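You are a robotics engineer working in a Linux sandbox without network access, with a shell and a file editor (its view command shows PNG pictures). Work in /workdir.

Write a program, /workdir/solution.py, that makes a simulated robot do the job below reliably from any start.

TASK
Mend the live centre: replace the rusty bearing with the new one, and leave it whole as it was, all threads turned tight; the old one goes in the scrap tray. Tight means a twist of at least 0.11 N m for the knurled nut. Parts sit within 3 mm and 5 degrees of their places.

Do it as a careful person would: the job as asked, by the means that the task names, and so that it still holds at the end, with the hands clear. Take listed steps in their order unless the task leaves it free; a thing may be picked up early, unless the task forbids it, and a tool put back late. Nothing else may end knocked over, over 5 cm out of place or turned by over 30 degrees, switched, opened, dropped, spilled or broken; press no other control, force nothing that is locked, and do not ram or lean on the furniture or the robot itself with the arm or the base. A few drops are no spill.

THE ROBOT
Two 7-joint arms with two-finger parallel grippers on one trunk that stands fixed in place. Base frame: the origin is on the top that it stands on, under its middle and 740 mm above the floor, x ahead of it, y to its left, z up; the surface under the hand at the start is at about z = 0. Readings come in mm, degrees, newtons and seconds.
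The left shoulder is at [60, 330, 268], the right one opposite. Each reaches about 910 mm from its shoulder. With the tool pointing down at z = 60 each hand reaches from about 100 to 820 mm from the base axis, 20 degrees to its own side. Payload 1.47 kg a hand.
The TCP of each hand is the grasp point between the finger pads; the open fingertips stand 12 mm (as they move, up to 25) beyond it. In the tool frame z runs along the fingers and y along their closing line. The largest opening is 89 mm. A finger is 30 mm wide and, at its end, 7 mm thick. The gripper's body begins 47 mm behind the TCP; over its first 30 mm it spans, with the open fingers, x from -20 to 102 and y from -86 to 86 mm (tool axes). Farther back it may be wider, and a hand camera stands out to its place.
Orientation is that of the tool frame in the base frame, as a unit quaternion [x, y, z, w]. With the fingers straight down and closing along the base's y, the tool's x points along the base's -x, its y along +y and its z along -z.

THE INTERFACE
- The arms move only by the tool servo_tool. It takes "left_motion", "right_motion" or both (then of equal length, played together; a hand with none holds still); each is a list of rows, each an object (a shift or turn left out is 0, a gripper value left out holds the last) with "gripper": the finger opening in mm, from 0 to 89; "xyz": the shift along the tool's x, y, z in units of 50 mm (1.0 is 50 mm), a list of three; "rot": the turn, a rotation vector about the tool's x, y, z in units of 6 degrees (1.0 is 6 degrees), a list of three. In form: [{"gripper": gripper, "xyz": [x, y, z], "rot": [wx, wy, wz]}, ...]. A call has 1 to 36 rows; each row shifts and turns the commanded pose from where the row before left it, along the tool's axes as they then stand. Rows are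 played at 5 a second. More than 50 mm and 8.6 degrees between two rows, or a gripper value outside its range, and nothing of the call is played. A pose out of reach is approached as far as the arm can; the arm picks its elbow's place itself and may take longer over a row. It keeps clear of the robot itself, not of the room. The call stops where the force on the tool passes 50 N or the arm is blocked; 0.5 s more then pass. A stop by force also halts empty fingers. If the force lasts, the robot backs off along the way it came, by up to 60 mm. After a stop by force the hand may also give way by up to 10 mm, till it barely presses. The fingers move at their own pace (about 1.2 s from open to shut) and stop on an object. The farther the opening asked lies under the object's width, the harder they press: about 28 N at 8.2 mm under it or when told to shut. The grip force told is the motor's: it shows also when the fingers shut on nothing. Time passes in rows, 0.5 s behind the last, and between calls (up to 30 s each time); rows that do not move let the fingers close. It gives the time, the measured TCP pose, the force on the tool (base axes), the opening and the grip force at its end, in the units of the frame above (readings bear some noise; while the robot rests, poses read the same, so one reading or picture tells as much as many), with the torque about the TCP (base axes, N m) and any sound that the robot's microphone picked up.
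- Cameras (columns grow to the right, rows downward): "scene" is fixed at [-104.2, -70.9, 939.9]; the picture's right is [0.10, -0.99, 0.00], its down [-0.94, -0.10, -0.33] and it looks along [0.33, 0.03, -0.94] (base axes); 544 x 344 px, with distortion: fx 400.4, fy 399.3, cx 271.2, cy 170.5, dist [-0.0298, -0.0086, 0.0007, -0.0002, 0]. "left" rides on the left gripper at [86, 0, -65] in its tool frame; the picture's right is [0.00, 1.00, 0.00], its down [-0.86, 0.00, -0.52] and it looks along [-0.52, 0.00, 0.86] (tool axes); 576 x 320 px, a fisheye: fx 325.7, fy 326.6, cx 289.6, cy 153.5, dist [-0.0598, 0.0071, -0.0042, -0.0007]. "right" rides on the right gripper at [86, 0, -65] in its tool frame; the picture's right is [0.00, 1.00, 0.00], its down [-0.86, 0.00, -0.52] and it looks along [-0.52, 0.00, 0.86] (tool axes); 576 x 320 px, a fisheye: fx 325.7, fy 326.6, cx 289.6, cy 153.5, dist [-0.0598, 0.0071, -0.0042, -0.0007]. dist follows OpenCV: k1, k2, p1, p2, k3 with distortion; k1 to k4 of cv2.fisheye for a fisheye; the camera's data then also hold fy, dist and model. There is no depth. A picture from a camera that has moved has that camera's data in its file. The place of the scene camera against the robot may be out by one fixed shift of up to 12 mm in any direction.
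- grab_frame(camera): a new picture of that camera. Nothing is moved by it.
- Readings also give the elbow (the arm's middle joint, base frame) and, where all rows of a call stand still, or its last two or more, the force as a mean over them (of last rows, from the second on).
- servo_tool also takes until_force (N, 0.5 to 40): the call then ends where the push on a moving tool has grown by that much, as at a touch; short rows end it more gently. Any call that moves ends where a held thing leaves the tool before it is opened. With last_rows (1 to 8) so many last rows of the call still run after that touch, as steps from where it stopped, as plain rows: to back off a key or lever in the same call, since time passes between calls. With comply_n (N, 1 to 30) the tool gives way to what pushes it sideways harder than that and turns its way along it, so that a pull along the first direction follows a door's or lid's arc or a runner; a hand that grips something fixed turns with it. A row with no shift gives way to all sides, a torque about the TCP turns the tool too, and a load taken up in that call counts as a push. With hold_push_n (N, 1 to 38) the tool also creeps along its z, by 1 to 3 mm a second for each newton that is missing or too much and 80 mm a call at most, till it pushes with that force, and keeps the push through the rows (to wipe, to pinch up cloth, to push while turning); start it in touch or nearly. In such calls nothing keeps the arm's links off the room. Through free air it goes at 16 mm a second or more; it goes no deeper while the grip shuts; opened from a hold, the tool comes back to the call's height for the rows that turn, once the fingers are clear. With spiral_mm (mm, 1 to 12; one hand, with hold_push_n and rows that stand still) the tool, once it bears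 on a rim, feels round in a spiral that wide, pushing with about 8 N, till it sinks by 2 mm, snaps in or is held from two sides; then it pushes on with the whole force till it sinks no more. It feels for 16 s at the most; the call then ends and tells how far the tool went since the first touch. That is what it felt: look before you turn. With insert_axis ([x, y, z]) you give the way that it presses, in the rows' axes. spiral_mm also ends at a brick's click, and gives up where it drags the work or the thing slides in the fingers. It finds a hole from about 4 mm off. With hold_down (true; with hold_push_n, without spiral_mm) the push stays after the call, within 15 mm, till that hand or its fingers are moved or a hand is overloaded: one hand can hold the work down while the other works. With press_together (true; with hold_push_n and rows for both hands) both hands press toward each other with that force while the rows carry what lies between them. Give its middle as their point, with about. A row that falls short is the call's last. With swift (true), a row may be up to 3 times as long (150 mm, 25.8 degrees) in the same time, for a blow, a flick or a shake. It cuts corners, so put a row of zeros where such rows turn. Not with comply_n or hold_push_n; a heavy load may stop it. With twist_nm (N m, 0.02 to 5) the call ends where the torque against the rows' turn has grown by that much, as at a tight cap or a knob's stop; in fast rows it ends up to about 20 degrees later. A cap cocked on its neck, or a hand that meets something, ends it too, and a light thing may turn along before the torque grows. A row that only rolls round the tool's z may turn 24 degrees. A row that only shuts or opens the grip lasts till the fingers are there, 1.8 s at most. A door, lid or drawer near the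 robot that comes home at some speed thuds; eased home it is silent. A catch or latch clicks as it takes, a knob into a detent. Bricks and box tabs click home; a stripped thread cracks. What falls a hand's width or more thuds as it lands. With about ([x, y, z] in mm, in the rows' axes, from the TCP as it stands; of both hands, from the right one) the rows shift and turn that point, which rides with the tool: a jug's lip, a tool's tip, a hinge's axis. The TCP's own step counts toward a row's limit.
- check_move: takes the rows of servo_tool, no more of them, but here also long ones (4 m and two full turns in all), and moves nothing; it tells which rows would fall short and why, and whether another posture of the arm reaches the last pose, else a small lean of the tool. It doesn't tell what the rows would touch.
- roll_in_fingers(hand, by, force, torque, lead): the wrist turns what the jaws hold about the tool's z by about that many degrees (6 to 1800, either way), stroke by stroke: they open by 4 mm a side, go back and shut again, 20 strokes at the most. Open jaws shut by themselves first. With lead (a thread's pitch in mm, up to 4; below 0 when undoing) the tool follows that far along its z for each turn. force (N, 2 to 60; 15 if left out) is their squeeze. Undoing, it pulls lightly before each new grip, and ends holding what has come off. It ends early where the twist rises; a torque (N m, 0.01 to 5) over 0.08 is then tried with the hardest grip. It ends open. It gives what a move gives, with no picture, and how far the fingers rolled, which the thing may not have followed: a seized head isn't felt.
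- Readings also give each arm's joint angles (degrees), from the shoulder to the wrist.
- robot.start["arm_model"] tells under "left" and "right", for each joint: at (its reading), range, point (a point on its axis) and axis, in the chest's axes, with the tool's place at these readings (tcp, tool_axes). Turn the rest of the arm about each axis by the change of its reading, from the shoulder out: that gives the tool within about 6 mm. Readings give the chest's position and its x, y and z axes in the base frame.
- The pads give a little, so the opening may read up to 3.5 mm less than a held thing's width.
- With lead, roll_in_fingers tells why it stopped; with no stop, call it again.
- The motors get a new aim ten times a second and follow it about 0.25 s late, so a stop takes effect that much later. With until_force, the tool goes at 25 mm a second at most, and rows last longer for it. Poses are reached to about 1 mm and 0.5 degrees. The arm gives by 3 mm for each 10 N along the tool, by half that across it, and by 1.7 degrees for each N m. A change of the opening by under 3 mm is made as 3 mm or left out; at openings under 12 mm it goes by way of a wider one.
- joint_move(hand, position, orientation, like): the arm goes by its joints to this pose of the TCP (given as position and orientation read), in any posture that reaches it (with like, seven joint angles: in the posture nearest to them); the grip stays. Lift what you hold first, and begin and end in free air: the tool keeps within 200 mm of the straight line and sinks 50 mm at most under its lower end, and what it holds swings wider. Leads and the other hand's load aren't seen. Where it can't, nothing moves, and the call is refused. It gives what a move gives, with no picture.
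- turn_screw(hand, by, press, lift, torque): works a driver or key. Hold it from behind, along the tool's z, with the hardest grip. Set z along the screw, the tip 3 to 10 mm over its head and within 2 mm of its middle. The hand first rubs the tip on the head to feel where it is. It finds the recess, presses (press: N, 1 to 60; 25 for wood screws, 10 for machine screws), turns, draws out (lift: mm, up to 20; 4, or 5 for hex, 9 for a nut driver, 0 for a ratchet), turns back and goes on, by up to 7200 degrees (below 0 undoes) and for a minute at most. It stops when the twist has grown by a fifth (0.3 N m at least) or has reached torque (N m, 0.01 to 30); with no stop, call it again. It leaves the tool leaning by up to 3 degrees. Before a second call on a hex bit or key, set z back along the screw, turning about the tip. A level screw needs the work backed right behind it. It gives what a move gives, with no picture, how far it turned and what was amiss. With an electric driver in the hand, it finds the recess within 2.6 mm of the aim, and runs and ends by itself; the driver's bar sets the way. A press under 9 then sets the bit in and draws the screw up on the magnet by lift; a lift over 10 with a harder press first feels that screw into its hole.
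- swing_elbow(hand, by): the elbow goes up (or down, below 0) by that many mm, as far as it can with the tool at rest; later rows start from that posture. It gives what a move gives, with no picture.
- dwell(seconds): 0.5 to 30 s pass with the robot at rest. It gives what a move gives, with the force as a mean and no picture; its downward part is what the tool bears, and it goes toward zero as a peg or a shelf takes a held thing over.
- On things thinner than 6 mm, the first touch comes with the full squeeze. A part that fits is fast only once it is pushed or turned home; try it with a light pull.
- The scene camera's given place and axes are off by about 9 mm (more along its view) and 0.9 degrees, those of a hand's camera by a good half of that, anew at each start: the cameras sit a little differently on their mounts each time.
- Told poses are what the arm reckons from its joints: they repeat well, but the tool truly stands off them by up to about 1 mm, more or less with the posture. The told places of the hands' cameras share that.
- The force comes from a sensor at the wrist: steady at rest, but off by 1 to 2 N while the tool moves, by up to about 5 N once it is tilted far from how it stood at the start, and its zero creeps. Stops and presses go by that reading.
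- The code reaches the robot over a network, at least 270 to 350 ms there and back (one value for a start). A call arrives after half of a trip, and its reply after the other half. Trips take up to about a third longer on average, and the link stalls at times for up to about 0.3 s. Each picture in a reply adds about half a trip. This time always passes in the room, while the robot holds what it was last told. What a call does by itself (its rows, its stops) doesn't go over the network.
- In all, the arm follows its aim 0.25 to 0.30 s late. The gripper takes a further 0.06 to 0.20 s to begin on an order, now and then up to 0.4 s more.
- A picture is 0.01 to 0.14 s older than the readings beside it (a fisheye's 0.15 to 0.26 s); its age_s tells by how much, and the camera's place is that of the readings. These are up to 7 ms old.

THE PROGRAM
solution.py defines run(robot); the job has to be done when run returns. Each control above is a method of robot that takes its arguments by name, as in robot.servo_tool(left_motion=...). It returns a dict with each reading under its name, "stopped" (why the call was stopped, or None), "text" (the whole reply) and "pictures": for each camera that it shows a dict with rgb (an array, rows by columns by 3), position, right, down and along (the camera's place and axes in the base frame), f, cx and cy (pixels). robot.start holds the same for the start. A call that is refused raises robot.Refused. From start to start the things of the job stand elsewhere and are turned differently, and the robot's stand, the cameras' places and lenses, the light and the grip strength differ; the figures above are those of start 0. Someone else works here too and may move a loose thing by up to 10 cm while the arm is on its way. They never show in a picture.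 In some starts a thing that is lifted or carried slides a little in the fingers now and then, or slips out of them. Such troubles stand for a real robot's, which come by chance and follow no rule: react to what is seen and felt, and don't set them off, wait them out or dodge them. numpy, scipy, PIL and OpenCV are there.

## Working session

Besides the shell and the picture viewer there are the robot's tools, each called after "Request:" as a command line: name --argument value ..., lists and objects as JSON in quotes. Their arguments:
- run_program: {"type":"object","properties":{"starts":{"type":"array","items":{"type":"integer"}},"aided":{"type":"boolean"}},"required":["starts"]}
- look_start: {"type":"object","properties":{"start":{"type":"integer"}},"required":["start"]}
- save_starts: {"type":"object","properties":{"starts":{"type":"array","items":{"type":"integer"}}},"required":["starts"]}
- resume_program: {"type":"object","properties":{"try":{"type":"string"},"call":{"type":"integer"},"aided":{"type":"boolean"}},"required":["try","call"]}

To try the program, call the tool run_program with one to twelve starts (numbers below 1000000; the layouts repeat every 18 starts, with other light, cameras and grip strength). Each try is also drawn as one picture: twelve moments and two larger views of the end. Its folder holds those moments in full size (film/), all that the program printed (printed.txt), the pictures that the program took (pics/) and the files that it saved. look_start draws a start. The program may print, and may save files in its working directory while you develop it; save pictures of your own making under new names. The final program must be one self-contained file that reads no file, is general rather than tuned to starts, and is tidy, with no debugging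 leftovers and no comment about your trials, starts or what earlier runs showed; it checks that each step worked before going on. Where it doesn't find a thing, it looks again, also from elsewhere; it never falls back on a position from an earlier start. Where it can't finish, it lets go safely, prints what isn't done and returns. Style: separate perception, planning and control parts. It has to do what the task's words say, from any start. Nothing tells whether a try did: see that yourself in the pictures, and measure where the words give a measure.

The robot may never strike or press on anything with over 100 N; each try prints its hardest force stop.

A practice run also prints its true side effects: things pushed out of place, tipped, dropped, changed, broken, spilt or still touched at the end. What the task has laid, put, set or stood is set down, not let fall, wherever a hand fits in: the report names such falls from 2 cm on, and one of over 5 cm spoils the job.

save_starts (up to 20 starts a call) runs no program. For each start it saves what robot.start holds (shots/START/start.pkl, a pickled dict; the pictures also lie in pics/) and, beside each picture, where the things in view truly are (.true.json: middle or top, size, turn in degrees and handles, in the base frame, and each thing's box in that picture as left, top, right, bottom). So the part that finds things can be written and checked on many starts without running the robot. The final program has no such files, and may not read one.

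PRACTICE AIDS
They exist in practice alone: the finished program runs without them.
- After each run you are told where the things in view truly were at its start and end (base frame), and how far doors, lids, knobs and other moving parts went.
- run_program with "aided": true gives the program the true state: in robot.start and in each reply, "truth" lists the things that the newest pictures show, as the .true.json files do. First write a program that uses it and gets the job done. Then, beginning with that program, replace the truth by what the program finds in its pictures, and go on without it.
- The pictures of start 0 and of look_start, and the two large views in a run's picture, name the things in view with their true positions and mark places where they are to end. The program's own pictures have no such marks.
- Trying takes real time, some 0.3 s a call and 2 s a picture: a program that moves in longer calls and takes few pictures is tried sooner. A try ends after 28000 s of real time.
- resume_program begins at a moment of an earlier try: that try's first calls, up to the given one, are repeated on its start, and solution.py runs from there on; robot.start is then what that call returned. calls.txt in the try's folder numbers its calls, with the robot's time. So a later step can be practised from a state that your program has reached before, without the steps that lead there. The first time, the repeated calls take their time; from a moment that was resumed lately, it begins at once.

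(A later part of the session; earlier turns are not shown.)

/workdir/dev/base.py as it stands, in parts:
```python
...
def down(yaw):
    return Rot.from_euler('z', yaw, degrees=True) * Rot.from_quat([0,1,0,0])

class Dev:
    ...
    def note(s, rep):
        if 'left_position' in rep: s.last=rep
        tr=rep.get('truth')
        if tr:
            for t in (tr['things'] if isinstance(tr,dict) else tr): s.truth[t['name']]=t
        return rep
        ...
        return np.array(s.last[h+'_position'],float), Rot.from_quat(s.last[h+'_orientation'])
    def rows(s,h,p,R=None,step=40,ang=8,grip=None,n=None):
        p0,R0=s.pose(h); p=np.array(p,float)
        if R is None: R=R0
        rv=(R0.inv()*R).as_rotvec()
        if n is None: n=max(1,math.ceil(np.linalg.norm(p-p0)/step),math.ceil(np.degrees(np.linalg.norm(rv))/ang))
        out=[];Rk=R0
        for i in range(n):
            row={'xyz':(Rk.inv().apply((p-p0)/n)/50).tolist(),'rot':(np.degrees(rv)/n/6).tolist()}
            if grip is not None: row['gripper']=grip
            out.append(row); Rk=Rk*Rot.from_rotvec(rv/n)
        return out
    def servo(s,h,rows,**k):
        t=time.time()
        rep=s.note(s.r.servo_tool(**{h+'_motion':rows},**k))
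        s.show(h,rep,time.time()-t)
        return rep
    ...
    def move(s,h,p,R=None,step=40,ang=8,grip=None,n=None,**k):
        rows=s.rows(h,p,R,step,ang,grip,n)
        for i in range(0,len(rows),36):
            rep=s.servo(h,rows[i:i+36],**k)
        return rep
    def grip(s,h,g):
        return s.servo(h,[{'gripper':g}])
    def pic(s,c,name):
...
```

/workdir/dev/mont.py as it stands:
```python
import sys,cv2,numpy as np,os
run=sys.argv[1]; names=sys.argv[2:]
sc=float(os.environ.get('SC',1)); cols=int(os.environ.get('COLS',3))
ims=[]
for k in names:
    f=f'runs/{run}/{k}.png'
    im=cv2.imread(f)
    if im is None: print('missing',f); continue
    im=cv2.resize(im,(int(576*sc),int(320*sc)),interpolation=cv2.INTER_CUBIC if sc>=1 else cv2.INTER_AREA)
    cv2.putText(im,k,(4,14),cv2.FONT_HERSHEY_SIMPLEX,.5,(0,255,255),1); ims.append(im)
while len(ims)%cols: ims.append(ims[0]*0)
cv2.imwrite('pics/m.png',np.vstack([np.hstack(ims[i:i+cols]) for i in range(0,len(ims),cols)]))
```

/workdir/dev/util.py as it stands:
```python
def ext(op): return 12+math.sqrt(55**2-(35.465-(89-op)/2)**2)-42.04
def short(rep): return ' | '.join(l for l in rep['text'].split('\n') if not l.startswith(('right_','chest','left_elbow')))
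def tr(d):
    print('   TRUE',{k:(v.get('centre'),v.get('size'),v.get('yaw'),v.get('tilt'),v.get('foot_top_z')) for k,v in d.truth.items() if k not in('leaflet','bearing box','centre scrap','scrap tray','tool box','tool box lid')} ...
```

```bash
cd /workdir; grep "^t=" runs/007_start18/printed.txt | sed 's/q \[[^]]*\]//' | cut -c1-200 | head -32; python3 dev/mont.py 007_start18 sealedgrip1 sealedup sealed_60 sleevegrip1 sleeveup sleeve_60 rustygrip1 rustyup bareside new_top nut_top cone_top
```

```text
t=192.9 real=0.6 left [225.1, 39.1, 159.9] [  0.    0.  119.9] F [-0.2, -0.3, -0.5] T [0.02, -0.03, 0.0] op 54.8 0.0  stop None []
t=194.5 real=0.6 left [225.3, 40.6, 102.7] [  0.1  -0.1 120.1] F [-0.1, 0.2, -0.1] T [-0.04, -0.02, 0.01] op 54.8 0.0  stop None []
t=196.8 real=0.7 left [224.8, 40.7, 102.4] [  0.1   0.1 120. ] F [0.6, 1.1, 0.0] T [-0.07, -0.02, 0.01] op 34.8 22.8  stop None []
t=200.2 real=1.2 left [225.0, 40.6, 149.9] [  0.1   0.1 120.1] F [0.0, 0.2, -0.6] T [-0.03, 0.01, 0.0] op 34.8 22.4  stop None []
t=202.5 real=0.7 left [259.7, 159.6, 149.7] [ -0.1  -0.  150.1] F [0.1, 0.2, -0.8] T [-0.02, 0.01, 0.01] op 34.8 22.8  stop None []
t=204.7 real=0.7 left [259.8, 159.8, 34.4] [ -0.    0.1 150. ] F [0.1, 0.3, -0.3] T [-0.06, 0.01, 0.01] op 34.8 22.7  stop None []
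t=206.8 real=0.7 left [260.2, 159.4, 26.7] [  0.   0. 150.] F [-0.3, 0.0, 0.2] T [-0.02, 0.0, 0.01] op 34.8 21.9  stop stopped in row 7 (left hand): the force on the tool changed by as much as was ask
t=208.8 real=0.4 left [260.2, 159.4, 26.7] [  0.   0. 150.] F [-0.4, 0.1, -0.1] T [-0.02, -0.04, 0.02] op 51.2 0.0  stop None []
t=209.9 real=0.3 left [260.0, 160.0, 60.0] [ -0.1   0.2 149.9] F [0.0, 0.4, -0.1] T [-0.06, 0.0, 0.01] op 51.2 0.1  stop None []
t=212.0 real=0.4 left [259.8, 160.3, 149.4] [  0.1  -0.1 150. ] F [0.2, 0.2, -0.3] T [-0.04, 0.03, 0.01] op 51.2 0.0  stop None []
t=215.0 real=0.6 left [226.8, 40.1, 159.8] [ -0.   -0.4 120.2] F [0.1, 0.0, -0.3] T [0.01, 0.02, 0.01] op 55.2 0.1  stop None []
t=216.7 real=0.4 left [224.8, 40.0, 89.3] [  0.1   0.1 120.2] F [0.0, -0.2, 0.0] T [0.0, 0.01, 0.0] op 55.2 0.0  stop None []
t=219.6 real=0.8 left [225.2, 40.3, 89.7] [  0.1   0.2 120.2] F [0.2, 0.4, 0.1] T [-0.05, 0.03, 0.01] op 24.0 28.0  stop None []
t=223.4 real=1.4 left [224.3, 39.9, 149.3] [ -0.3  -0.2 119.7] F [0.2, 0.3, -0.7] T [-0.06, 0.03, 0.01] op 24.0 27.4  stop None []
t=226.6 real=1.0 left [399.0, 129.6, 149.0] [  0.3  -0.1 150.1] F [0.0, 0.3, -0.4] T [-0.06, 0.0, 0.01] op 24.0 27.8  stop None []
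t=229.5 real=0.9 left [401.2, 130.2, 34.1] [  0.3  -0.1 150. ] F [0.1, 0.1, -0.5] T [-0.02, 0.03, 0.01] op 24.0 27.6  stop None []
t=231.7 real=0.8 left [399.9, 129.6, 27.8] [  0.3  -0.1 150. ] F [-0.4, 0.4, 0.1] T [-0.06, -0.02, 0.0] op 24.0 27.5  stop stopped in row 6 (left hand): the force on the tool changed by as much as was
t=233.7 real=0.6 left [400.0, 129.6, 27.8] [  0.3  -0.1 150. ] F [-0.1, 0.4, -0.2] T [-0.06, -0.01, 0.01] op 40.0 0.0  stop None []
t=234.8 real=0.3 left [399.9, 129.9, 59.5] [ -0.4   0.  150. ] F [0.2, 0.5, -0.4] T [-0.06, 0.05, 0.0] op 40.0 0.0  stop None []
t=236.8 real=0.4 left [399.1, 130.4, 149.9] [  0.1   0.3 150. ] F [-0.1, 0.1, -0.7] T [-0.02, -0.01, 0.0] op 40.0 0.2  stop None []
t=239.3 real=0.6 left [225.7, 39.4, 160.6] [  0.1  -0.1 120.1] F [0.3, 0.2, -0.4] T [-0.03, 0.04, 0.01] op 54.8 0.1  stop None []
t=241.2 real=0.5 left [224.8, 40.6, 76.7] [  0.3  -0.2 120.2] F [-0.1, 0.3, -0.3] T [-0.05, -0.01, 0.01] op 54.8 0.0  stop None []
t=243.7 real=0.6 left [224.8, 40.6, 77.1] [  0.2  -0.1 120.2] F [0.3, 0.5, -0.2] T [-0.02, -0.06, 0.01] op 32.0 22.9  stop None []
t=247.8 real=1.4 left [225.1, 39.7, 148.9] [ -0.2  -0.1 119.7] F [0.0, 0.3, -0.5] T [-0.04, 0.0, 0.0] op 22.8 0.0  stop stopped in row 10 (left hand): the held thing left the tool; the commanded pose 
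t=251.1 real=0.6 left [399.3, 59.9, 150.0] [  0.   0. 150.] F [-0.3, 0.3, -0.1] T [-0.04, -0.04, 0.01] op 22.8 0.1  stop None []
t=253.8 real=0.5 left [401.1, 60.4, 33.6] [  0.   0. 150.] F [0.3, 0.0, -0.1] T [-0.01, 0.04, 0.01] op 22.8 0.0  stop None []
t=255.9 real=0.5 left [401.0, 59.7, 26.7] [  0.    0.4 150. ] F [-0.7, 0.2, -0.1] T [-0.03, -0.07, 0.0] op 22.8 0.0  stop stopped in row 6 (left hand): the force on the tool changed by as much as was 
t=258.0 real=0.4 left [399.7, 60.0, 26.9] [  0.    0.  149.9] F [-0.4, 0.1, 0.1] T [-0.04, -0.07, 0.0] op 48.0 0.1  stop None []
t=259.1 real=0.3 left [400.2, 60.1, 60.1] [  0.1   0.  150. ] F [-0.3, 0.2, -0.4] T [-0.02, -0.04, 0.01] op 48.0 0.1  stop None []
t=261.0 real=0.4 left [399.5, 59.8, 150.2] [  0.   0. 150.] F [0.0, 0.3, -0.5] T [-0.04, 0.01, 0.01] op 48.0 0.1  stop None []
t=263.5 real=0.5 left [226.0, 39.1, 159.4] [ -0.4   0.  120.2] F [0.1, 0.3, -0.3] T [-0.05, 0.02, 0.0] op 88.4 0.0  stop None []
t=265.3 real=0.3 left [224.7, 40.1, 120.1] [  0.5  -0.2 120.3] F [0.1, -0.2, -0.4] T [0.02, 0.03, 0.01] op 88.4 0.0  stop None []
```

View /workdir/pics/m.png

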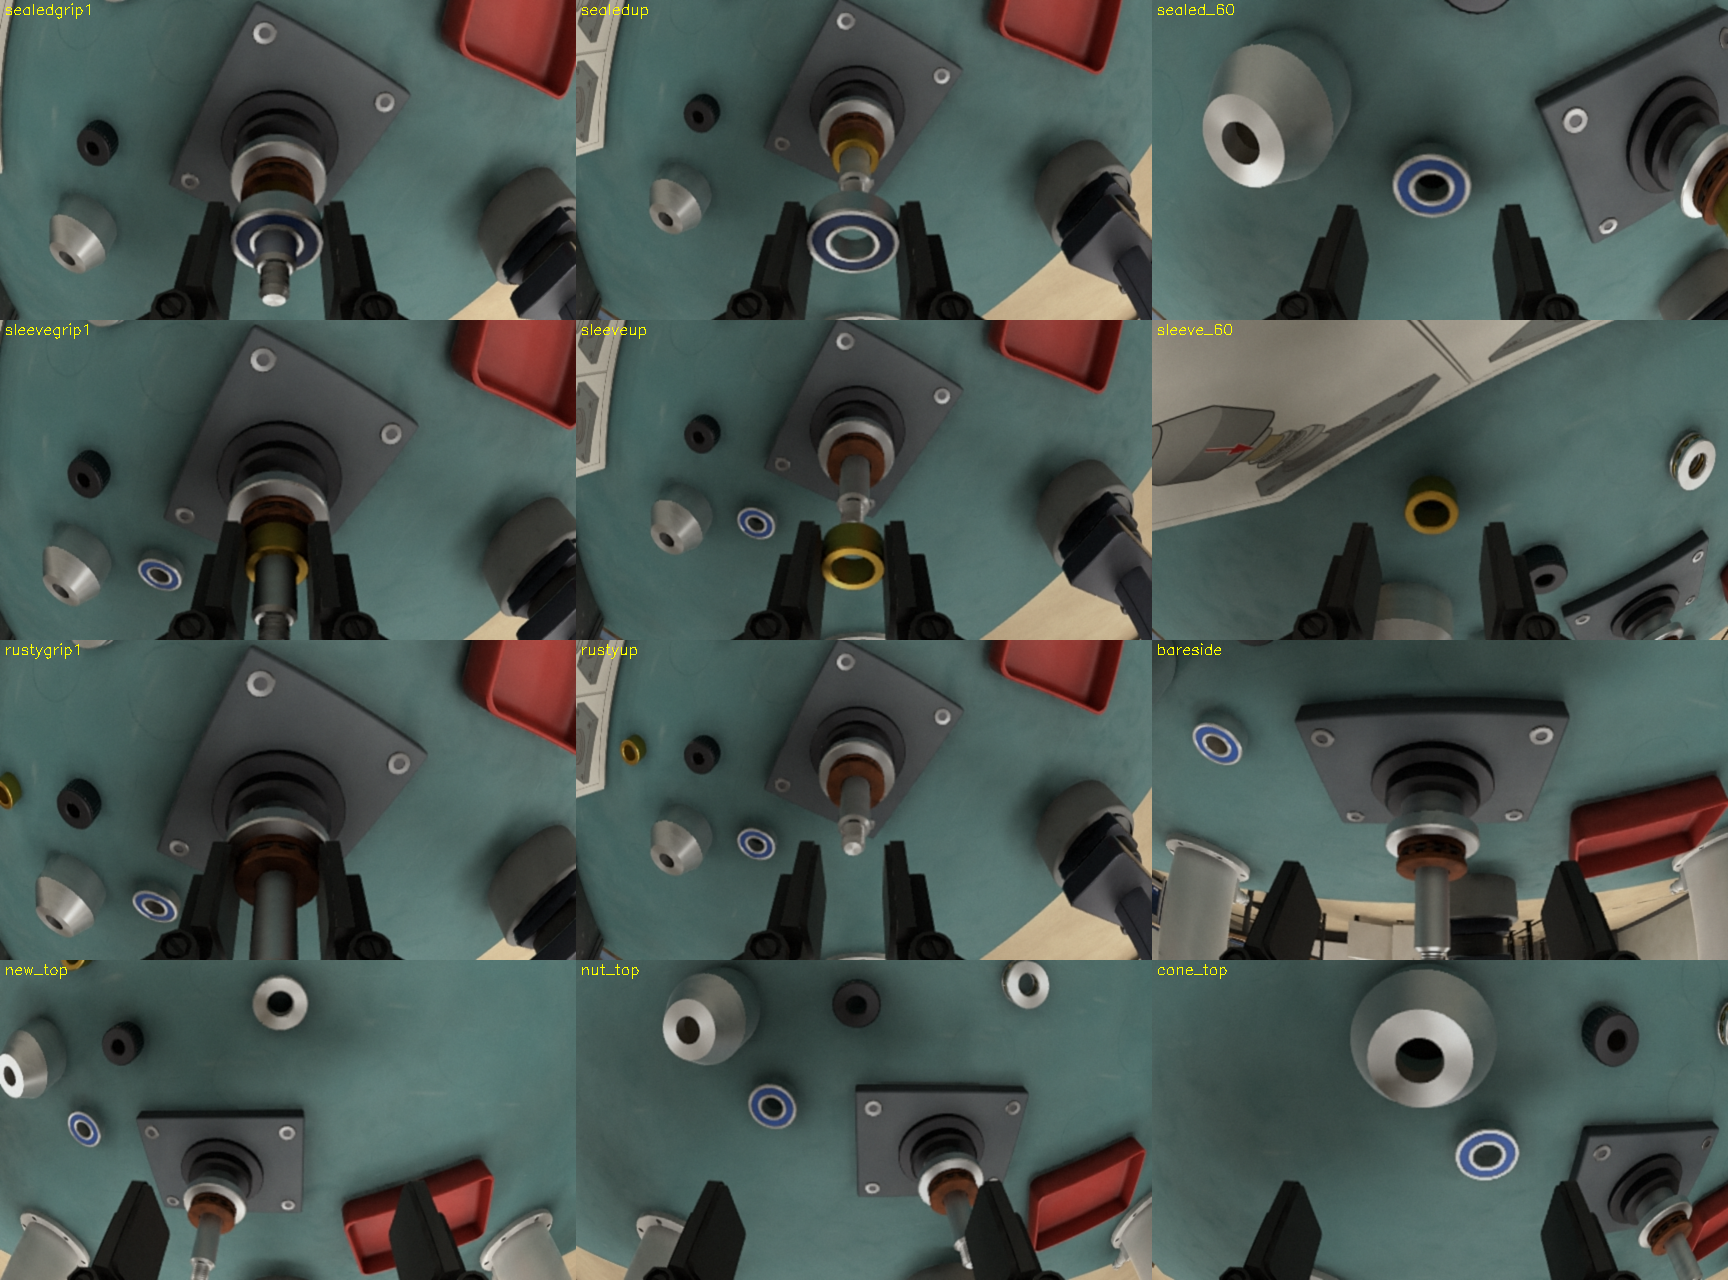

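```bash
cd /workdir; cat > dev/e6.py <<'EOF'
def run(robot):
    d=Dev(robot)
    h='left'
    c=np.array([225,40.]); Y=120
    print('zero'); 
    for i in range(3): d.servo(h,[{}])
    print('x steps')
    for i in range(6): d.servo(h,[{'xyz':[0.3/50,0,0]}])
    for i in range(6): d.servo(h,[{'xyz':[-0.3/50,0,0]}])
    print('updown')
    for i in range(3):
        d.servo(h,[{'xyz':[0,0,-.4]}]*2); d.servo(h,[{'xyz':[0,0,.4]}]*2)
    print('updown with rest')
    for i in range(3):
        d.servo(h,[{'xyz':[0,0,-.4]}]*2+[{}]*3); d.servo(h,[{'xyz':[0,0,.4]}]*2+[{}]*3)
    print('updown slow')
    for i in range(3):
        d.servo(h,[{'xyz':[0,0,-.1]}]*8); d.servo(h,[{'xyz':[0,0,.1]}]*8)
    print('touch')
    d.move(h,[330,-80,160],down(Y+60))
    for op in (89,70,57,35,24):
        d.move(h,[330,-80,ext(op)+8],down(Y+60),grip=op)
        d.servo(h,[{}]*3)
        d.move(h,[330,-80,ext(op)-8],down(Y+60),step=1,until_force=3); print(op,ext(op))
        d.servo(h,[{}]*3)
        d.servo(h,[{'xyz':[0,0,1/50]},{},{},{}])
        d.servo(h,[{'xyz':[0,0,1/50]},{},{},{}])
        d.move(h,[330,-80,50],down(Y+60))
EOF
cat dev/base.py dev/kin.py dev/util.py dev/e6.py > solution.py; tail -1 runs/007_start18/calls.txt
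```

```text
197 302.4 s servo_tool
```

Request:
resume_program --try "007_start18" --call 197 --aided true

```text
start 18: the program ran to its end; ended at 418 s after 69 calls; force stops 0; side effects: none; picture: runs/008_start18/film.png
truly, at the start (base frame, mm): new bearing middle [349.0, -7.0, 6.0], turned -149.0 degrees; steel cone middle [225.0, 40.0, 74.0], turned -90.0 degrees; knurled nut middle [225.0, 40.0, 107.0], turned -90.0 degrees; centre scrap top [155.0, -136.0, 4.0], turned -71.0 degrees; leaflet middle [534.0, -14.0, 133.0], turned -90.0 degrees; scrap tray middle [155.0, -136.0, 14.0], turned -71.0 degrees; bearing box middle [580.0, -290.0, 11.0], turned -104.0 degrees
truly, at the end (base frame, mm): new bearing middle [349.0, -7.0, 6.0], turned -149.0 degrees; brass sleeve middle [400.0, 129.0, 7.0], turned -60.0 degrees; sealed bearing middle [261.0, 159.0, 6.0], turned -60.0 degrees; steel cone middle [330.0, 190.0, 24.0], turned -60.0 degrees; knurled nut middle [329.0, 100.0, 8.0], turned -14.0 degrees; rusty bearing middle [401.0, 59.0, 6.0], turned -60.0 degrees; centre scrap top [155.0, -136.0, 4.0], turned -71.0 degrees; scrap tray middle [155.0, -136.0, 14.0], turned -71.0 degrees; leaflet middle [535.0, -14.0, 133.0], turned -90.0 degrees; bearing box middle [580.0, -290.0, 11.0], turned -104.0 degrees
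truly, parts that move: tool box lid turns from 0 (shut) to 105 (open) degrees: -0 at the start, -0 to -0 on the way, -0 at the end
 stop None []
t=399.8 real=0.6 left [330.0, -80.2, 24.3] [   0.2    0.1 -180. ] F [0.0, 0.1, 0.0] T [0.01, 0.02, 0.03] op 35.2 0.7 q [42.6, 23.9, 13.9, 123.9, -10.2, 33.1, 63.9] stop stopped in row 11 (left hand): the force on the tool changed by as much as was asked; the commanded pose now lies on the row's line, as far along as the tool got []
35 24.304675682167804
t=401.3 real=0.3 left [330.0, -80.2, 24.3] [   0.2    0.1 -180. ] F [0.1, 0.1, -0.2] T [0.02, 0.01, 0.02] op 35.2 0.2 q [42.6, 23.9, 13.9, 123.9, -10.2, 33.1, 63.9] stop None []
t=402.9 real=0.3 left [330.0, -80.3, 24.2] [   0.1    0.1 -180. ] F [-0.2, 0.4, 2.0] T [0.09, 0.05, 0.02] op 35.6 0.3 q [42.6, 23.9, 13.9, 123.8, -10.2, 33.2, 64.0] stop None []
t=404.6 real=0.3 left [330.0, -80.6, 24.1] [   0.    0. -180.] F [-1.6, 1.9, 4.9] T [0.05, 0.02, 0.02] op 35.6 0.9 q [42.7, 24.1, 13.9, 123.5, -10.3, 33.5, 64.0] stop None []
t=405.7 real=0.3 left [329.8, -79.4, 47.8] [   0.     0.1 -180. ] F [0.0, 0.3, -0.5] T [-0.02, 0.01, 0.01] op 35.2 0.0 q [41.9, 20.7, 14.8, 123.7, -8.8, 36.5, 62.9] stop None []
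t=407.3 real=0.3 left [330.9, -80.5, 33.7] [   0.1    0.1 -180. ] F [0.3, 0.2, -0.4] T [-0.03, 0.04, 0.02] op 24.4 0.1 q [42.3, 22.7, 14.3, 123.6, -9.7, 34.6, 63.5] stop None []
t=408.8 real=0.3 left [330.9, -80.5, 33.7] [   0.1    0.1 -180. ] F [0.0, 0.0, -0.5] T [0.0, 0.01, 0.02] op 24.4 0.1 q [42.3, 22.7, 14.3, 123.6, -9.7, 34.6, 63.5] stop None []
t=411.8 real=0.7 left [330.0, -80.4, 24.9] [  -0.1   -0.5 -180. ] F [-0.1, 0.4, 0.0] T [-0.02, 0.01, 0.02] op 24.4 0.0 q [42.4, 24.0, 14.1, 123.3, -9.8, 34.0, 63.5] stop stopped in row 11 (left hand): the force on the tool changed by as much as was asked; the commanded pose now lies on the row's line, as far along as the tool got []
24 24.880021622355535
t=413.3 real=0.3 left [330.1, -80.5, 24.9] [  -0.1   -0.5 -180. ] F [0.0, 0.0, -0.1] T [0.0, 0.01, 0.01] op 24.4 0.1 q [42.4, 24.1, 14.1, 123.3, -9.8, 34.0, 63.5] stop None []
t=415.0 real=0.3 left [329.6, -80.4, 24.8] [  -0.1   -0.2 -180. ] F [1.2, -0.5, 2.3] T [-0.03, -0.08, 0.01] op 24.4 0.4 q [42.5, 24.0, 14.0, 123.5, -9.9, 33.7, 63.7] stop None []
t=416.7 real=0.3 left [329.6, -80.4, 24.8] [  -0.1   -0.2 -180. ] F [-0.1, 1.1, 4.9] T [0.01, -0.07, 0.02] op 24.4 0.1 q [42.5, 24.0, 14.0, 123.5, -10.0, 33.8, 63.7] stop None []
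t=417.9 real=0.3 left [329.7, -79.3, 48.3] [  -0.1   -0.2 -180. ] F [0.3, 0.1, -0.1] T [0.0, 0.03, 0.02] op 24.4 0.1 q [41.8, 20.7, 14.9, 123.5, -8.5, 36.9, 62.6] stop None []
```

```bash
cd /workdir; sed 's/q \[[^]]*\]//; s/real=[0-9.]* left//; s/T \[[^]]*\]//; s/stop None \[\]//; s/(left hand).*//' runs/008_start18/printed.txt | cut -c1-130 | head -64
```

```text
zero
t=304.5  [224.9, 40.7, 159.8] [ -0.1  -0.5 119.7] F [0.1, 0.2, -0.3]  op 88.4 0.0  
t=305.6  [224.9, 40.7, 159.8] [ -0.1  -0.5 119.7] F [-0.1, 0.2, -0.1]  op 88.4 0.0  
t=306.9  [224.9, 40.8, 159.8] [ -0.1  -0.5 119.7] F [-0.1, 0.1, -0.1]  op 88.4 0.0  
x steps
t=308.0  [224.9, 40.8, 159.8] [ -0.1  -0.5 119.7] F [0.0, 0.4, -0.3]  op 88.4 0.0  
t=309.1  [224.9, 40.7, 159.8] [ -0.1  -0.5 119.7] F [0.0, 0.2, -0.2]  op 88.4 0.1  
t=310.3  [225.8, 40.2, 159.7] [ -0.1  -0.5 119.9] F [0.0, 0.3, -0.4]  op 88.4 0.0  
t=311.4  [225.4, 39.3, 159.6] [ -0.2  -0.4 119.8] F [0.0, 0.0, -0.4]  op 88.4 0.1  
t=312.4  [225.5, 39.3, 159.6] [ -0.2  -0.4 119.8] F [0.0, 0.1, -0.3]  op 88.4 0.1  
t=313.5  [225.5, 39.3, 159.6] [ -0.2  -0.4 119.8] F [0.1, 0.0, -0.5]  op 88.4 0.1  
t=314.6  [225.5, 39.3, 159.6] [ -0.2  -0.4 119.8] F [0.0, 0.1, -0.4]  op 88.4 0.0  
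t=315.7  [225.5, 39.3, 159.6] [ -0.2  -0.4 119.8] F [0.0, -0.1, -0.5]  op 88.4 0.1  
t=316.7  [225.5, 39.3, 159.6] [ -0.2  -0.4 119.8] F [0.1, 0.2, -0.2]  op 88.4 0.0  
t=317.9  [226.1, 40.2, 159.7] [ -0.2  -0.4 119.8] F [0.0, 0.2, -0.4]  op 88.4 0.1  
t=318.9  [225.2, 40.8, 159.7] [ -0.   -0.4 119.9] F [0.0, -0.1, -0.1]  op 88.4 0.0  
t=320.0  [225.1, 40.8, 159.6] [ -0.1  -0.3 119.7] F [0.0, -0.2, -0.6]  op 88.4 0.1  
updown
t=321.2  [224.8, 40.9, 199.9] [ -0.1  -0.1 119.9] F [0.0, 0.4, -1.0]  op 88.4 0.1  
t=322.5  [224.8, 40.5, 160.7] [ -0.1  -0.2 119.7] F [0.0, 0.3, -0.4]  op 88.4 0.0  
t=323.8  [224.9, 40.9, 200.0] [ -0.1  -0.1 119.9] F [0.0, 0.3, -0.4]  op 88.4 0.0  
t=325.1  [224.8, 40.5, 160.4] [ -0.1  -0.2 119.7] F [0.1, 0.2, -0.3]  op 88.4 0.2  
t=326.4  [224.5, 40.7, 200.0] [ -0.1  -0.1 119.9] F [0.0, 0.0, -0.5]  op 88.4 0.0  
t=327.7  [224.9, 40.8, 160.1] [ -0.1  -0.3 119.9] F [0.1, 0.2, -0.6]  op 88.4 0.0  
updown with rest
t=329.6  [224.5, 40.8, 200.1] [ -0.   -0.2 119.7] F [-0.3, 0.2, -0.3]  op 88.4 0.2  
t=331.4  [224.9, 40.8, 160.4] [ -0.   -0.2 119.7] F [0.2, 0.2, -0.3]  op 88.4 0.1  
t=333.3  [224.6, 41.2, 200.2] [ -0.   -0.2 119.7] F [0.0, 0.1, -0.2]  op 88.4 0.2  
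t=335.2  [225.0, 40.8, 160.3] [ -0.   -0.2 119.7] F [0.0, 0.4, -0.3]  op 88.4 0.1  
t=337.1  [225.1, 40.8, 200.2] [ -0.   -0.2 119.7] F [-0.2, 0.4, -0.6]  op 88.4 0.0  
t=339.0  [225.1, 40.5, 159.8] [ -0.   -0.2 119.7] F [-0.1, 0.4, -0.2]  op 88.4 0.1  
updown slow
t=341.5  [225.1, 40.8, 200.7] [ -0.2  -0.1 119.9] F [0.0, 0.1, -0.4]  op 88.4 0.0  
t=344.0  [224.9, 40.4, 159.7] [ -0.1  -0.2 119.7] F [0.0, 0.0, -0.5]  op 88.4 0.1  
t=346.6  [224.7, 40.9, 199.9] [ -0.1  -0.1 119.9] F [0.0, 0.1, -0.6]  op 88.4 0.1  
t=349.2  [224.8, 40.4, 160.3] [ -0.1  -0.2 119.7] F [0.2, 0.0, -0.3]  op 88.4 0.0  
t=351.6  [224.9, 41.1, 200.8] [ -0.1  -0.1 119.9] F [-0.1, -0.1, -0.6]  op 88.4 0.0  
t=354.2  [224.6, 40.8, 159.8] [ -0.1  -0.2 119.7] F [-0.2, 0.2, -0.1]  op 88.4 0.1  
touch
t=356.6  [331.0, -80.1, 160.2] [  -0.3   -0.2 -179.9] F [-0.1, 0.0, -0.3]  op 88.4 0.0  
t=358.3  [330.3, -81.3, 20.3] [   0.3    0.  -180. ] F [-0.1, 0.2, -0.1]  op 88.4 0.0  
t=359.8  [329.8, -80.9, 20.0] [   0.3    0.  -180. ] F [0.0, 0.2, -0.5]  op 88.4 0.0  
t=363.1  [329.8, -80.4, 12.3] [   0.2    0.  -180. ] F [-0.2, 0.3, 0.7]  op 88.4 0.4  stop stopped in row 12 
89 11.998479694203972
t=364.6  [329.8, -80.4, 12.3] [   0.2    0.  -180. ] F [-0.1, 0.7, 0.5]  op 88.4 0.7  
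t=366.2  [329.8, -80.6, 12.2] [   0.1    0.  -180. ] F [-0.2, -0.1, 2.3]  op 88.8 0.4  
t=368.1  [329.8, -80.7, 11.9] [   0.    0. -180.] F [-0.7, 0.7, 4.4]  op 88.8 2.0  
t=369.3  [329.9, -79.4, 48.0] [   0.3    0.1 -180. ] F [-0.2, -0.1, -0.6]  op 88.4 0.0  
t=370.9  [330.1, -80.0, 26.9] [ -0.2   0.2 180. ] F [-0.3, 0.3, -0.4]  op 70.4 0.0  
t=372.4  [330.0, -80.1, 27.0] [ -0.2   0.2 180. ] F [-0.1, 0.0, -0.3]  op 70.4 0.0  
t=375.4  [330.2, -80.0, 18.4] [ -0.1   0.2 180. ] F [-0.3, 0.9, 0.7]  op 70.4 0.0  stop stopped in row 11 
70 18.445242858007838
t=376.9  [330.2, -80.1, 18.4] [ -0.1   0.2 180. ] F [-0.2, 0.6, 0.2]  op 70.4 0.0  
t=378.6  [330.3, -80.2, 18.3] [ -0.1   0.2 180. ] F [0.0, 0.6, 2.4]  op 70.4 0.1  
t=380.4  [330.3, -80.4, 18.1] [ -0.1   0.1 180. ] F [-0.7, 1.1, 4.2]  op 70.8 1.1  
t=381.4  [329.3, -79.1, 47.2] [  0.1  -0.2 180. ] F [-0.5, 0.0, -0.2]  op 70.4 0.0  
t=383.1  [330.5, -80.0, 30.7] [   0.1    0.1 -180. ] F [0.1, 0.0, -0.5]  op 57.2 0.0  
t=384.5  [330.5, -80.0, 30.7] [   0.1    0.1 -180. ] F [0.0, 0.2, -0.3]  op 57.2 0.0  
t=387.7  [331.0, -79.9, 21.3] [   0.1    0.  -180. ] F [-0.1, 0.2, 0.3]  op 57.6 0.4  stop stopped in row 12 
57 21.40039050201699
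t=389.2  [331.0, -79.9, 21.3] [   0.1    0.  -180. ] F [0.3, 0.3, 0.0]  op 57.6 0.2  
t=391.0  [331.0, -80.0, 21.2] [   0.    0. -180.] F [-0.3, 0.3, 2.4]  op 57.6 0.2  
t=392.6  [331.0, -80.1, 21.1] [   0.    0. -180.] F [-0.9, 1.5, 4.8]  op 57.6 0.7  
t=393.6  [329.5, -79.6, 47.8] [  -0.2    0.  -180. ] F [0.1, -0.2, -0.5]  op 57.2 0.1  
```

```bash
cd /workdir; cat >> dev/base.py <<'EOF'

class Dev2(Dev):
    def __init__(s,robot):
        super().__init__(robot); s.cmd={h:Dev.pose(s,h) for h in('left','right')}
    def pose(s,h): return s.cmd[h]
    def meas(s,h): return Dev.pose(s,h)
    def show(s,h,rep,dt=0):
        print(f"t={rep['t']}",rep[h+'_position'],np.round((Rot.from_quat(rep[h+'_orientation'])*down(0).inv()).as_euler('xyz',degrees=True),1),'F',rep[h+'_contact_force'],'T',rep[h+'_ft_torque'],'op',rep[h+'_opening'],rep[h+'_grip_force'],(rep['stopped'] or '')[:int(s.__dict__.get('sl',70))],[l for l in rep['text'].split('\n') if not l.startswith(('t:','left','right','chest','stopped'))] or '')
    def servo(s,h,rows,**k):
        rep=super().servo(h,rows,**k)
        p,R=s.cmd[h]; p0=p
        for r in rows:
            p=p+R.apply(np.array(r.get('xyz',[0,0,0]))*50); R=R*Rot.from_rotvec(np.array(r.get('rot',[0,0,0]))*6,degrees=True)
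        if rep['stopped'] and "row's line" in rep['stopped'] and np.linalg.norm(p-p0)>.1:
            u=(p-p0)/np.linalg.norm(p-p0); m,Rm=s.meas(h); s.cmd[h]=(p0+u*((m-p0)@u),s.cmd[h][1] if not any('rot' in r and np.abs(r['rot']).max()>.1 for r in rows) else Rm)
        elif rep['stopped'] or 'hold_push_n' in k or 'comply_n' in k: s.cmd[h]=s.meas(h)
        else: s.cmd[h]=(p,R)
        return rep
    def jm(s,h,p,R,like=None):
        k={} if like is None else {'like':list(map(float,like))}
        rep=s.note(s.r.joint_move(hand=h,position=list(map(float,p)),orientation=R.as_quat().tolist(),**k)); s.cmd[h]=(np.array(p,float),R); s.show(h,rep); return rep
EOF
cat > dev/e7.py <<'EOF'
def run(robot):
    d=Dev2(robot)
    h='left'
    c=np.array([225,40.]); Y=120
    d.jm(h,[*c,170],down(Y))
    d.pic(h,'bare'); tr(d)
    for name,key,dia,z0,xy,dz in (('new','new bearing',32,50,[349,-7],2),('sleeve','brass sleeve',24,62,[400,129],2),('sealed','sealed bearing',35,76,[261,159],2),('cone','steel cone',57,51,[330,190],5)):
        print('=====',name)
        y=Y if name!='sleeve' else 80
        d.move(h,[*xy,160],down(y),grip=dia+20)
        d.move(h,[*xy,dz+ext(dia)],down(y),step=25)
        d.grip(h,dia-14)
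        d.move(h,[*xy,145],down(y))
        d.move(h,[*c,145],down(Y))
        for off in ([0,0],[1,0],[0,2],[-3,0],[0,-4],[0,0]):
            print('off',off)
            d.move(h,[*(c+off),145],down(Y))
            d.move(h,[*(c+off),z0+dz+ext(dia)-4],down(Y),step=4,until_force=8)
            if off==[0,0]: d.pic(h,name+'_in'); tr(d)
            last=d.pose(h)
            d.move(h,[*(c+off),145],down(Y),step=10)
        d.pic(h,name+'_above')
        d.move(h,[*c,z0+dz+ext(dia)-4],down(Y),step=4,until_force=8)
        d.grip(h,dia+16)
        d.move(h,[*c,160],down(Y)); d.pic(h,name+'_done'); tr(d)
EOF
cat dev/base.py dev/kin.py dev/util.py dev/e7.py > solution.py; tail -1 runs/008_start18/calls.txt
```

```text
266 417.9 s servo_tool
```

Request:
resume_program --try "008_start18" --call 197 --aided true

```text
start 18: the program ran to its end; ended at 526 s after 122 calls; force stops 0; side effects: none; picture: runs/009_start18/film.png
truly, at the start (base frame, mm): new bearing middle [349.0, -7.0, 6.0], turned -149.0 degrees; steel cone middle [225.0, 40.0, 74.0], turned -90.0 degrees; knurled nut middle [225.0, 40.0, 107.0], turned -90.0 degrees; centre scrap top [155.0, -136.0, 4.0], turned -71.0 degrees; leaflet middle [534.0, -14.0, 133.0], turned -90.0 degrees; scrap tray middle [155.0, -136.0, 14.0], turned -71.0 degrees; bearing box middle [580.0, -290.0, 11.0], turned -104.0 degrees
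truly, at the end (base frame, mm): new bearing middle [225.0, 40.0, 56.0], turned -155.0 degrees; steel cone middle [226.0, 37.0, 103.0], turned -63.0 degrees; knurled nut middle [329.0, 100.0, 8.0], turned -14.0 degrees; rusty bearing middle [401.0, 59.0, 6.0], turned -60.0 degrees; centre scrap top [155.0, -136.0, 4.0], turned -71.0 degrees; scrap tray middle [155.0, -136.0, 14.0], turned -71.0 degrees; leaflet middle [535.0, -14.0, 133.0], turned -90.0 degrees
truly, parts that move: tool box lid turns from 0 (shut) to 105 (open) degrees: -0 at the start, -0 to -0 on the way, -0 at the end
.8, 117.8] [ -0.1   0.1 120. ] F [0.1, 0.3, -4.7] T [0.0, 0.0, 0.02] op 56.8 27.8 stopped in row 9 (left hand): the force on the tool changed by as much 
t=507.1 [221.7, 40.2, 145.6] [  0.   0. 120.] F [-0.1, -0.1, -5.5] T [0.02, 0.0, 0.02] op 56.8 27.7  
off [0, -4]
t=508.1 [225.3, 35.9, 144.9] [  0.   0. 120.] F [-0.1, 0.1, -4.9] T [-0.01, -0.01, 0.02] op 56.8 27.8  
t=511.0 [224.8, 35.4, 117.1] [ -0.4   0.3 120. ] F [0.6, -0.2, -4.9] T [-0.03, -0.04, 0.01] op 56.8 27.9 stopped in row 10 (left hand): the force on the tool changed by as muc 
t=512.4 [224.3, 36.3, 144.8] [  0.   -0.3 120. ] F [0.4, 0.1, -5.7] T [0.01, 0.07, 0.01] op 56.8 28.1  
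off [0, 0]
t=513.5 [224.9, 39.5, 144.9] [  0.   -0.3 120. ] F [0.2, -0.1, -5.5] T [0.02, 0.04, 0.02] op 56.8 27.8  
t=516.5 [225.8, 38.7, 111.6] [ -0.1   0.4 120. ] F [2.4, -1.5, -5.1] T [-0.04, -0.1, 0.02] op 56.8 27.8 stopped in row 11 (left hand): the force on the tool changed by as muc 
pic cone_in 0.6
   TRUE {'new bearing': ([225.0, 40.0, 56.0], [32.0, 32.0, 12.0], -155.0, 0, [50.0, 62.0]), 'brass sleeve': ([225.0, 40.0, 69.0], [24.0, 24.0, 14.0], -15.0, 0, [62.0, 76.0]), 'sealed bearing': ([225.0, 40.0, 82.0], [35.0, 35.0, 11.0], -65.0, 0, [76.0, 88.0]), 'steel cone': ([227.0, 36.0, 104.0], [57.0, 57.0, 47.0], -63.0, 11, [76.0, 133.0]), 'knurled nut': ([329.0, 100.0, 8.0], [27.0, 27.0, 16.0], -14.0, 0, [0.0, 16.0]), 'rusty bearing': ([401.0, 59.0, 6.0], [32.0, 32.0, 12.0], -60.0, 0, [0.0, 12.0])}
t=518.8 [224.1, 40.9, 145.3] [  0.   0. 120.] F [0.0, 0.1, -5.5] T [-0.01, 0.01, 0.02] op 56.8 27.9  
pic cone_above 0.7
t=522.5 [225.8, 38.9, 111.3] [ -0.2   0.3 120. ] F [2.9, -1.7, -5.3] T [-0.04, -0.06, 0.01] op 56.8 27.4 stopped in row 11 (left hand): the force on the tool changed by as muc 
t=524.0 [225.3, 39.8, 111.4] [  0.2  -0.  120. ] F [-0.1, 0.0, -0.3] T [0.0, -0.02, 0.02] op 72.4 0.1  
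t=525.3 [224.6, 40.1, 159.9] [  0.1   0.2 120. ] F [-0.1, 0.1, -0.2] T [-0.02, -0.01, 0.02] op 72.4 0.0  
pic cone_done 0.5
   TRUE {'new bearing': ([225.0, 40.0, 56.0], [32.0, 32.0, 12.0], -155.0, 0, [50.0, 62.0]), 'brass sleeve': ([225.0, 40.0, 69.0], [24.0, 24.0, 14.0], -15.0, 0, [62.0, 76.0]), 'sealed bearing': ([225.0, 40.0, 82.0], [35.0, 35.0, 11.0], -65.0, 0, [76.0, 87.0]), 'steel cone': ([226.0, 37.0, 103.0], [57.0, 57.0, 47.0], -63.0, 9, [75.0, 131.0]), 'knurled nut': ([329.0, 100.0, 8.0], [27.0, 27.0, 16.0], -14.0, 0, [0.0, 16.0]), 'rusty bearing': ([401.0, 59.0, 6.0], [32.0, 32.0, 12.0], -60.0, 0, [0.0, 12.0])}
```

```bash
cd /workdir; grep -A2 "^off\|=====" runs/009_start18/printed.txt | grep -v "^--\|^pic" | sed 's/T \[[^]]*\]//; s/(left hand).*//' | cut -c1-120 | awk '/^off/{o=$0;getline;getline;print o,$0;next} /=====/{print}'; python3 dev/mont.py 009_start18 bare new_above new_in sleeve_above sealed_in cone_above cone_in cone_done
```

```text
===== new
off [0, 0] t=320.2 [225.2, 39.8, 76.8] [ -0.    0.3 119.8] F [0.2, 0.5, 0.5]  op 32.0 27.2 stopped in row 19 
off [1, 0] t=328.8 [225.8, 40.1, 76.5] [  0.    0.2 119.8] F [-0.5, -0.1, 0.4]  op 32.0 27.4 stopped in row 19 
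off [0, 2] t=336.8 [225.5, 40.4, 76.6] [  0.1   0.5 119.7] F [-2.0, -2.4, 5.5]  op 32.0 27.7  
off [-3, 0] t=342.7 [222.7, 39.9, 125.1] [ -0.    0.3 119.8] F [0.2, 0.4, 0.1]  op 32.0 27.8 stopped in row 8 
off [0, -4] t=347.0 [225.5, 36.2, 136.0] [ -0.    0.3 119.8] F [0.1, 0.2, -0.7]  op 32.0 27.7 stopped in row 5 
off [0, 0] t=352.1 [225.8, 39.3, 118.6] [ -0.    0.5 119.8] F [0.1, -0.5, -1.0]  op 32.0 27.9 stopped in row 10 
===== sleeve
off [0, 0] t=376.5 [225.7, 39.3, 90.7] [  0.    0.2 119.7] F [1.0, -0.4, -0.2]  op 23.2 27.9 stopped in row 16 
off [1, 0] t=384.4 [225.9, 39.2, 90.3] [ -0.1   0.1 119.7] F [-0.4, 0.3, 0.5]  op 23.2 27.6 stopped in row 16 
off [0, 2] t=391.7 [225.6, 39.5, 90.4] [  0.1   0.8 119.9] F [1.6, -2.8, -0.7]  op 23.2 28.0 stopped in row 16 
off [-3, 0] t=397.2 [223.0, 40.1, 126.6] [  0.    0.2 119.9] F [0.6, 0.3, 0.3]  op 23.2 28.1 stopped in row 7 
off [0, -4] t=401.2 [225.7, 35.7, 138.0] [  0.    0.2 119.9] F [0.1, 0.3, -0.8]  op 23.2 27.9 stopped in row 4 
off [0, 0] t=407.6 [225.5, 39.4, 89.8] [ -0.    0.3 120. ] F [0.8, 0.0, -0.2]  op 23.2 28.2 stopped in row 16 
===== sealed
off [0, 0] t=432.2 [225.1, 39.9, 121.9] [  0.    0.  119.9] F [0.2, 0.0, -0.8]  op 34.8 28.0 stopped in row 8 
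off [1, 0] t=438.9 [225.5, 40.2, 102.3] [ -0.1   0.1 119.9] F [-0.6, 0.4, 0.2]  op 34.8 28.4 stopped in row 12 
off [0, 2] t=445.5 [225.2, 40.6, 102.2] [  0.    0.4 119.7] F [-0.8, -2.3, 0.3]  op 34.8 27.7 stopped in row 12 
off [-3, 0] t=450.9 [222.3, 39.5, 124.7] [ -0.2   0.1 119.9] F [0.6, -0.3, 0.4]  op 34.8 27.8 stopped in row 8 
off [0, -4] t=455.5 [225.4, 36.0, 134.7] [  0.1  -0.1 120. ] F [0.1, 0.1, -0.8]  op 34.8 27.9 stopped in row 5 
off [0, 0] t=460.7 [226.0, 39.0, 118.8] [  0.    0.4 119.9] F [2.9, -0.4, -0.1]  op 34.8 28.2 stopped in row 9 
===== cone
off [0, 0] t=484.5 [225.3, 39.7, 130.9] [ -0.2   0.3 120. ] F [2.1, 0.2, -3.7]  op 56.8 27.7 stopped in row 6 
off [1, 0] t=491.7 [225.5, 40.2, 81.9] [ -0.    0.3 120. ] F [-0.2, 0.2, -5.2]  op 56.8 27.9 stopped in row 18 
off [0, 2] t=499.6 [224.9, 40.8, 81.7] [ -0.    0.3 120. ] F [0.2, -0.6, -3.5]  op 56.8 28.2 stopped in row 18 
off [-3, 0] t=505.6 [222.1, 39.8, 117.8] [ -0.1   0.1 120. ] F [0.1, 0.3, -4.7]  op 56.8 27.8 stopped in row 9 
off [0, -4] t=511.0 [224.8, 35.4, 117.1] [ -0.4   0.3 120. ] F [0.6, -0.2, -4.9]  op 56.8 27.9 stopped in row 10 
off [0, 0] t=516.5 [225.8, 38.7, 111.6] [ -0.1   0.4 120. ] F [2.4, -1.5, -5.1]  op 56.8 27.8 stopped in row 11 
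```

View /workdir/pics/m.png

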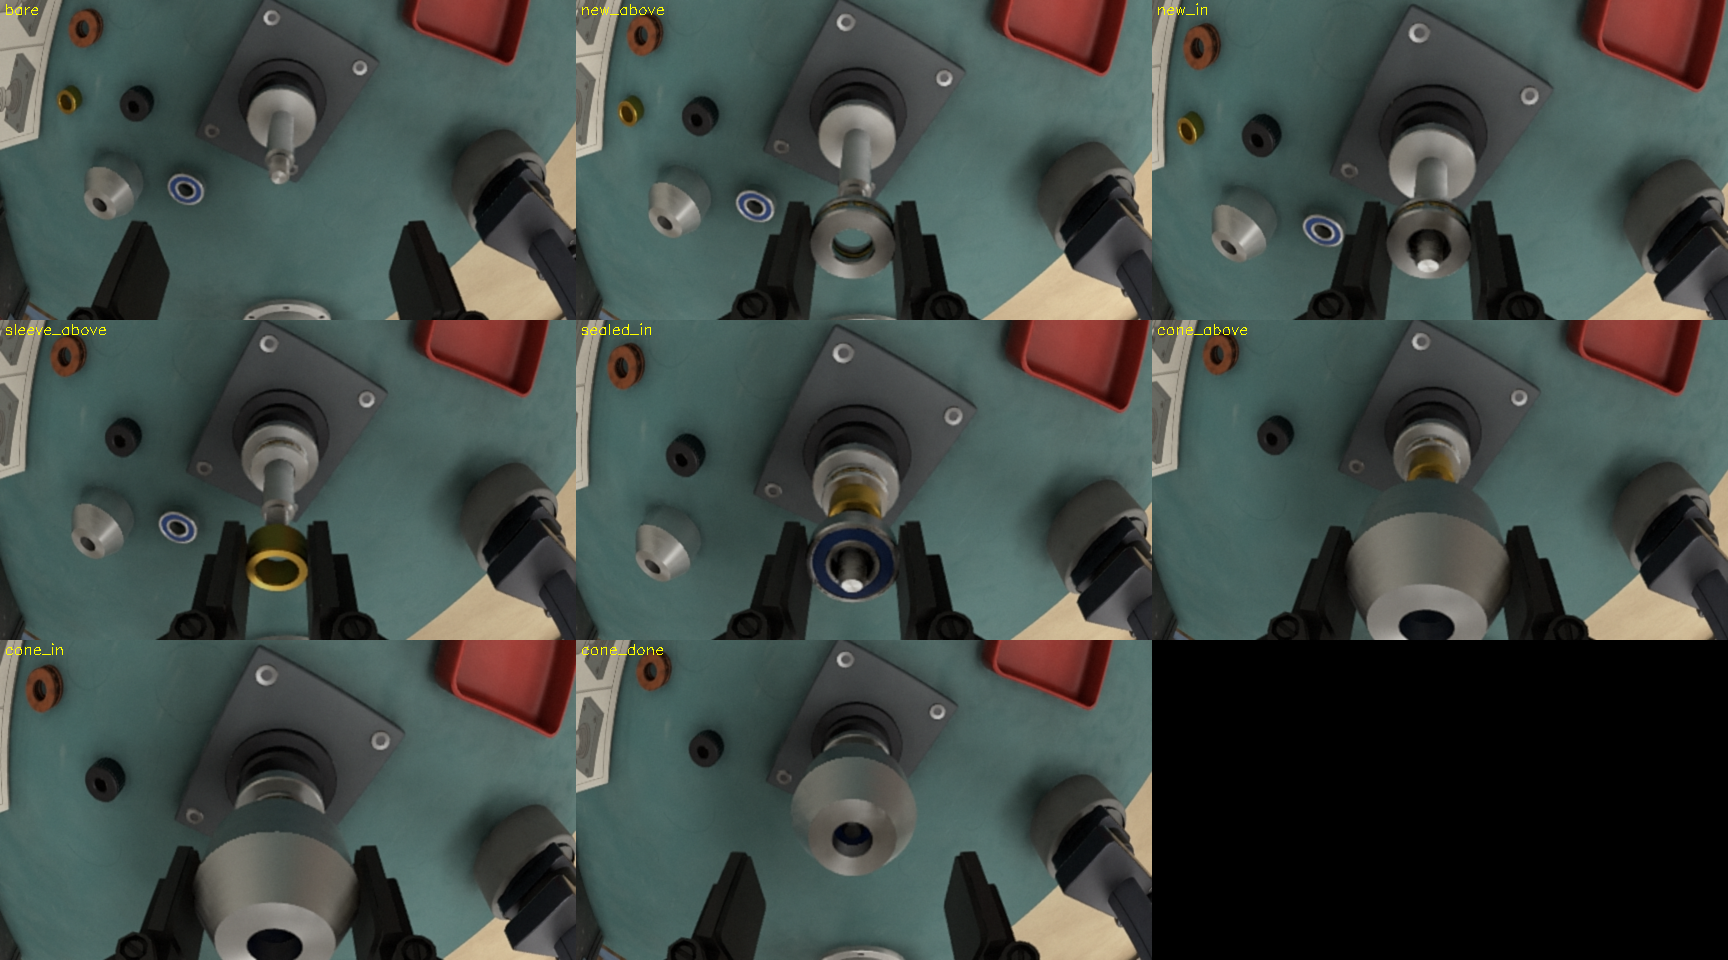

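```bash
cd /workdir; cat > dev/e8.py <<'EOF'
def run(robot):
    d=Dev2(robot); d.sl=200
    h='left'
    c=np.array([225,40.]); Y=120
    d.move(h,[*c,160])
    d.jm(h,[*c,160],down(Y+96))
    d.pic(h,'nut_above'); tr(d)
    for off in ([0,0],[1.5,0],[0,-1.5],[-2.5,0],[0,0]):
        print('off',off)
        d.move(h,[*(c+off),143])
        d.move(h,[*(c+off),128],step=1,until_force=3)
    d.pic(h,'nut_on'); tr(d)
    z=d.meas(h)[0][2]
    d.move(h,[*c,z-1.5])
    for k in range(17):
        print('stroke',k)
        if k<1:
            for j in range(8): d.servo(h,[{'rot':[0,0,2],'xyz':[0,0,1.5*12/360/50]}]*2)
        else:
            rep=d.servo(h,[{'rot':[0,0,2],'xyz':[0,0,1.5*12/360/50]}]*16,twist_nm=.08)
            if rep['stopped']: break
        z=d.meas(h)[0][2]
        if k<2:
            d.move(h,[*c,z+3],step=1,until_force=4)
            d.move(h,[*c,z])
        d.grip(h,35)
        d.move(h,[*c,z],down(Y),ang=20)
        d.move(h,[*c,z],down(Y+96),ang=20) 
        d.grip(h,14)
    d.pic(h,'nut_snug'); tr(d)
    for j in range(24): d.servo(h,[{'rot':[0,0,.5]},{},{}])
    d.pic(h,'nut_tight'); tr(d)
EOF
sed -i 's/def rows(s,h,p,R=None,step=40,ang=8,grip=None,n=None):/def rows(s,h,p,R=None,step=40,ang=8,grip=None,n=None):/' dev/base.py
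cat dev/base.py dev/kin.py dev/util.py dev/e8.py > solution.py
```

```text
(no output)
```

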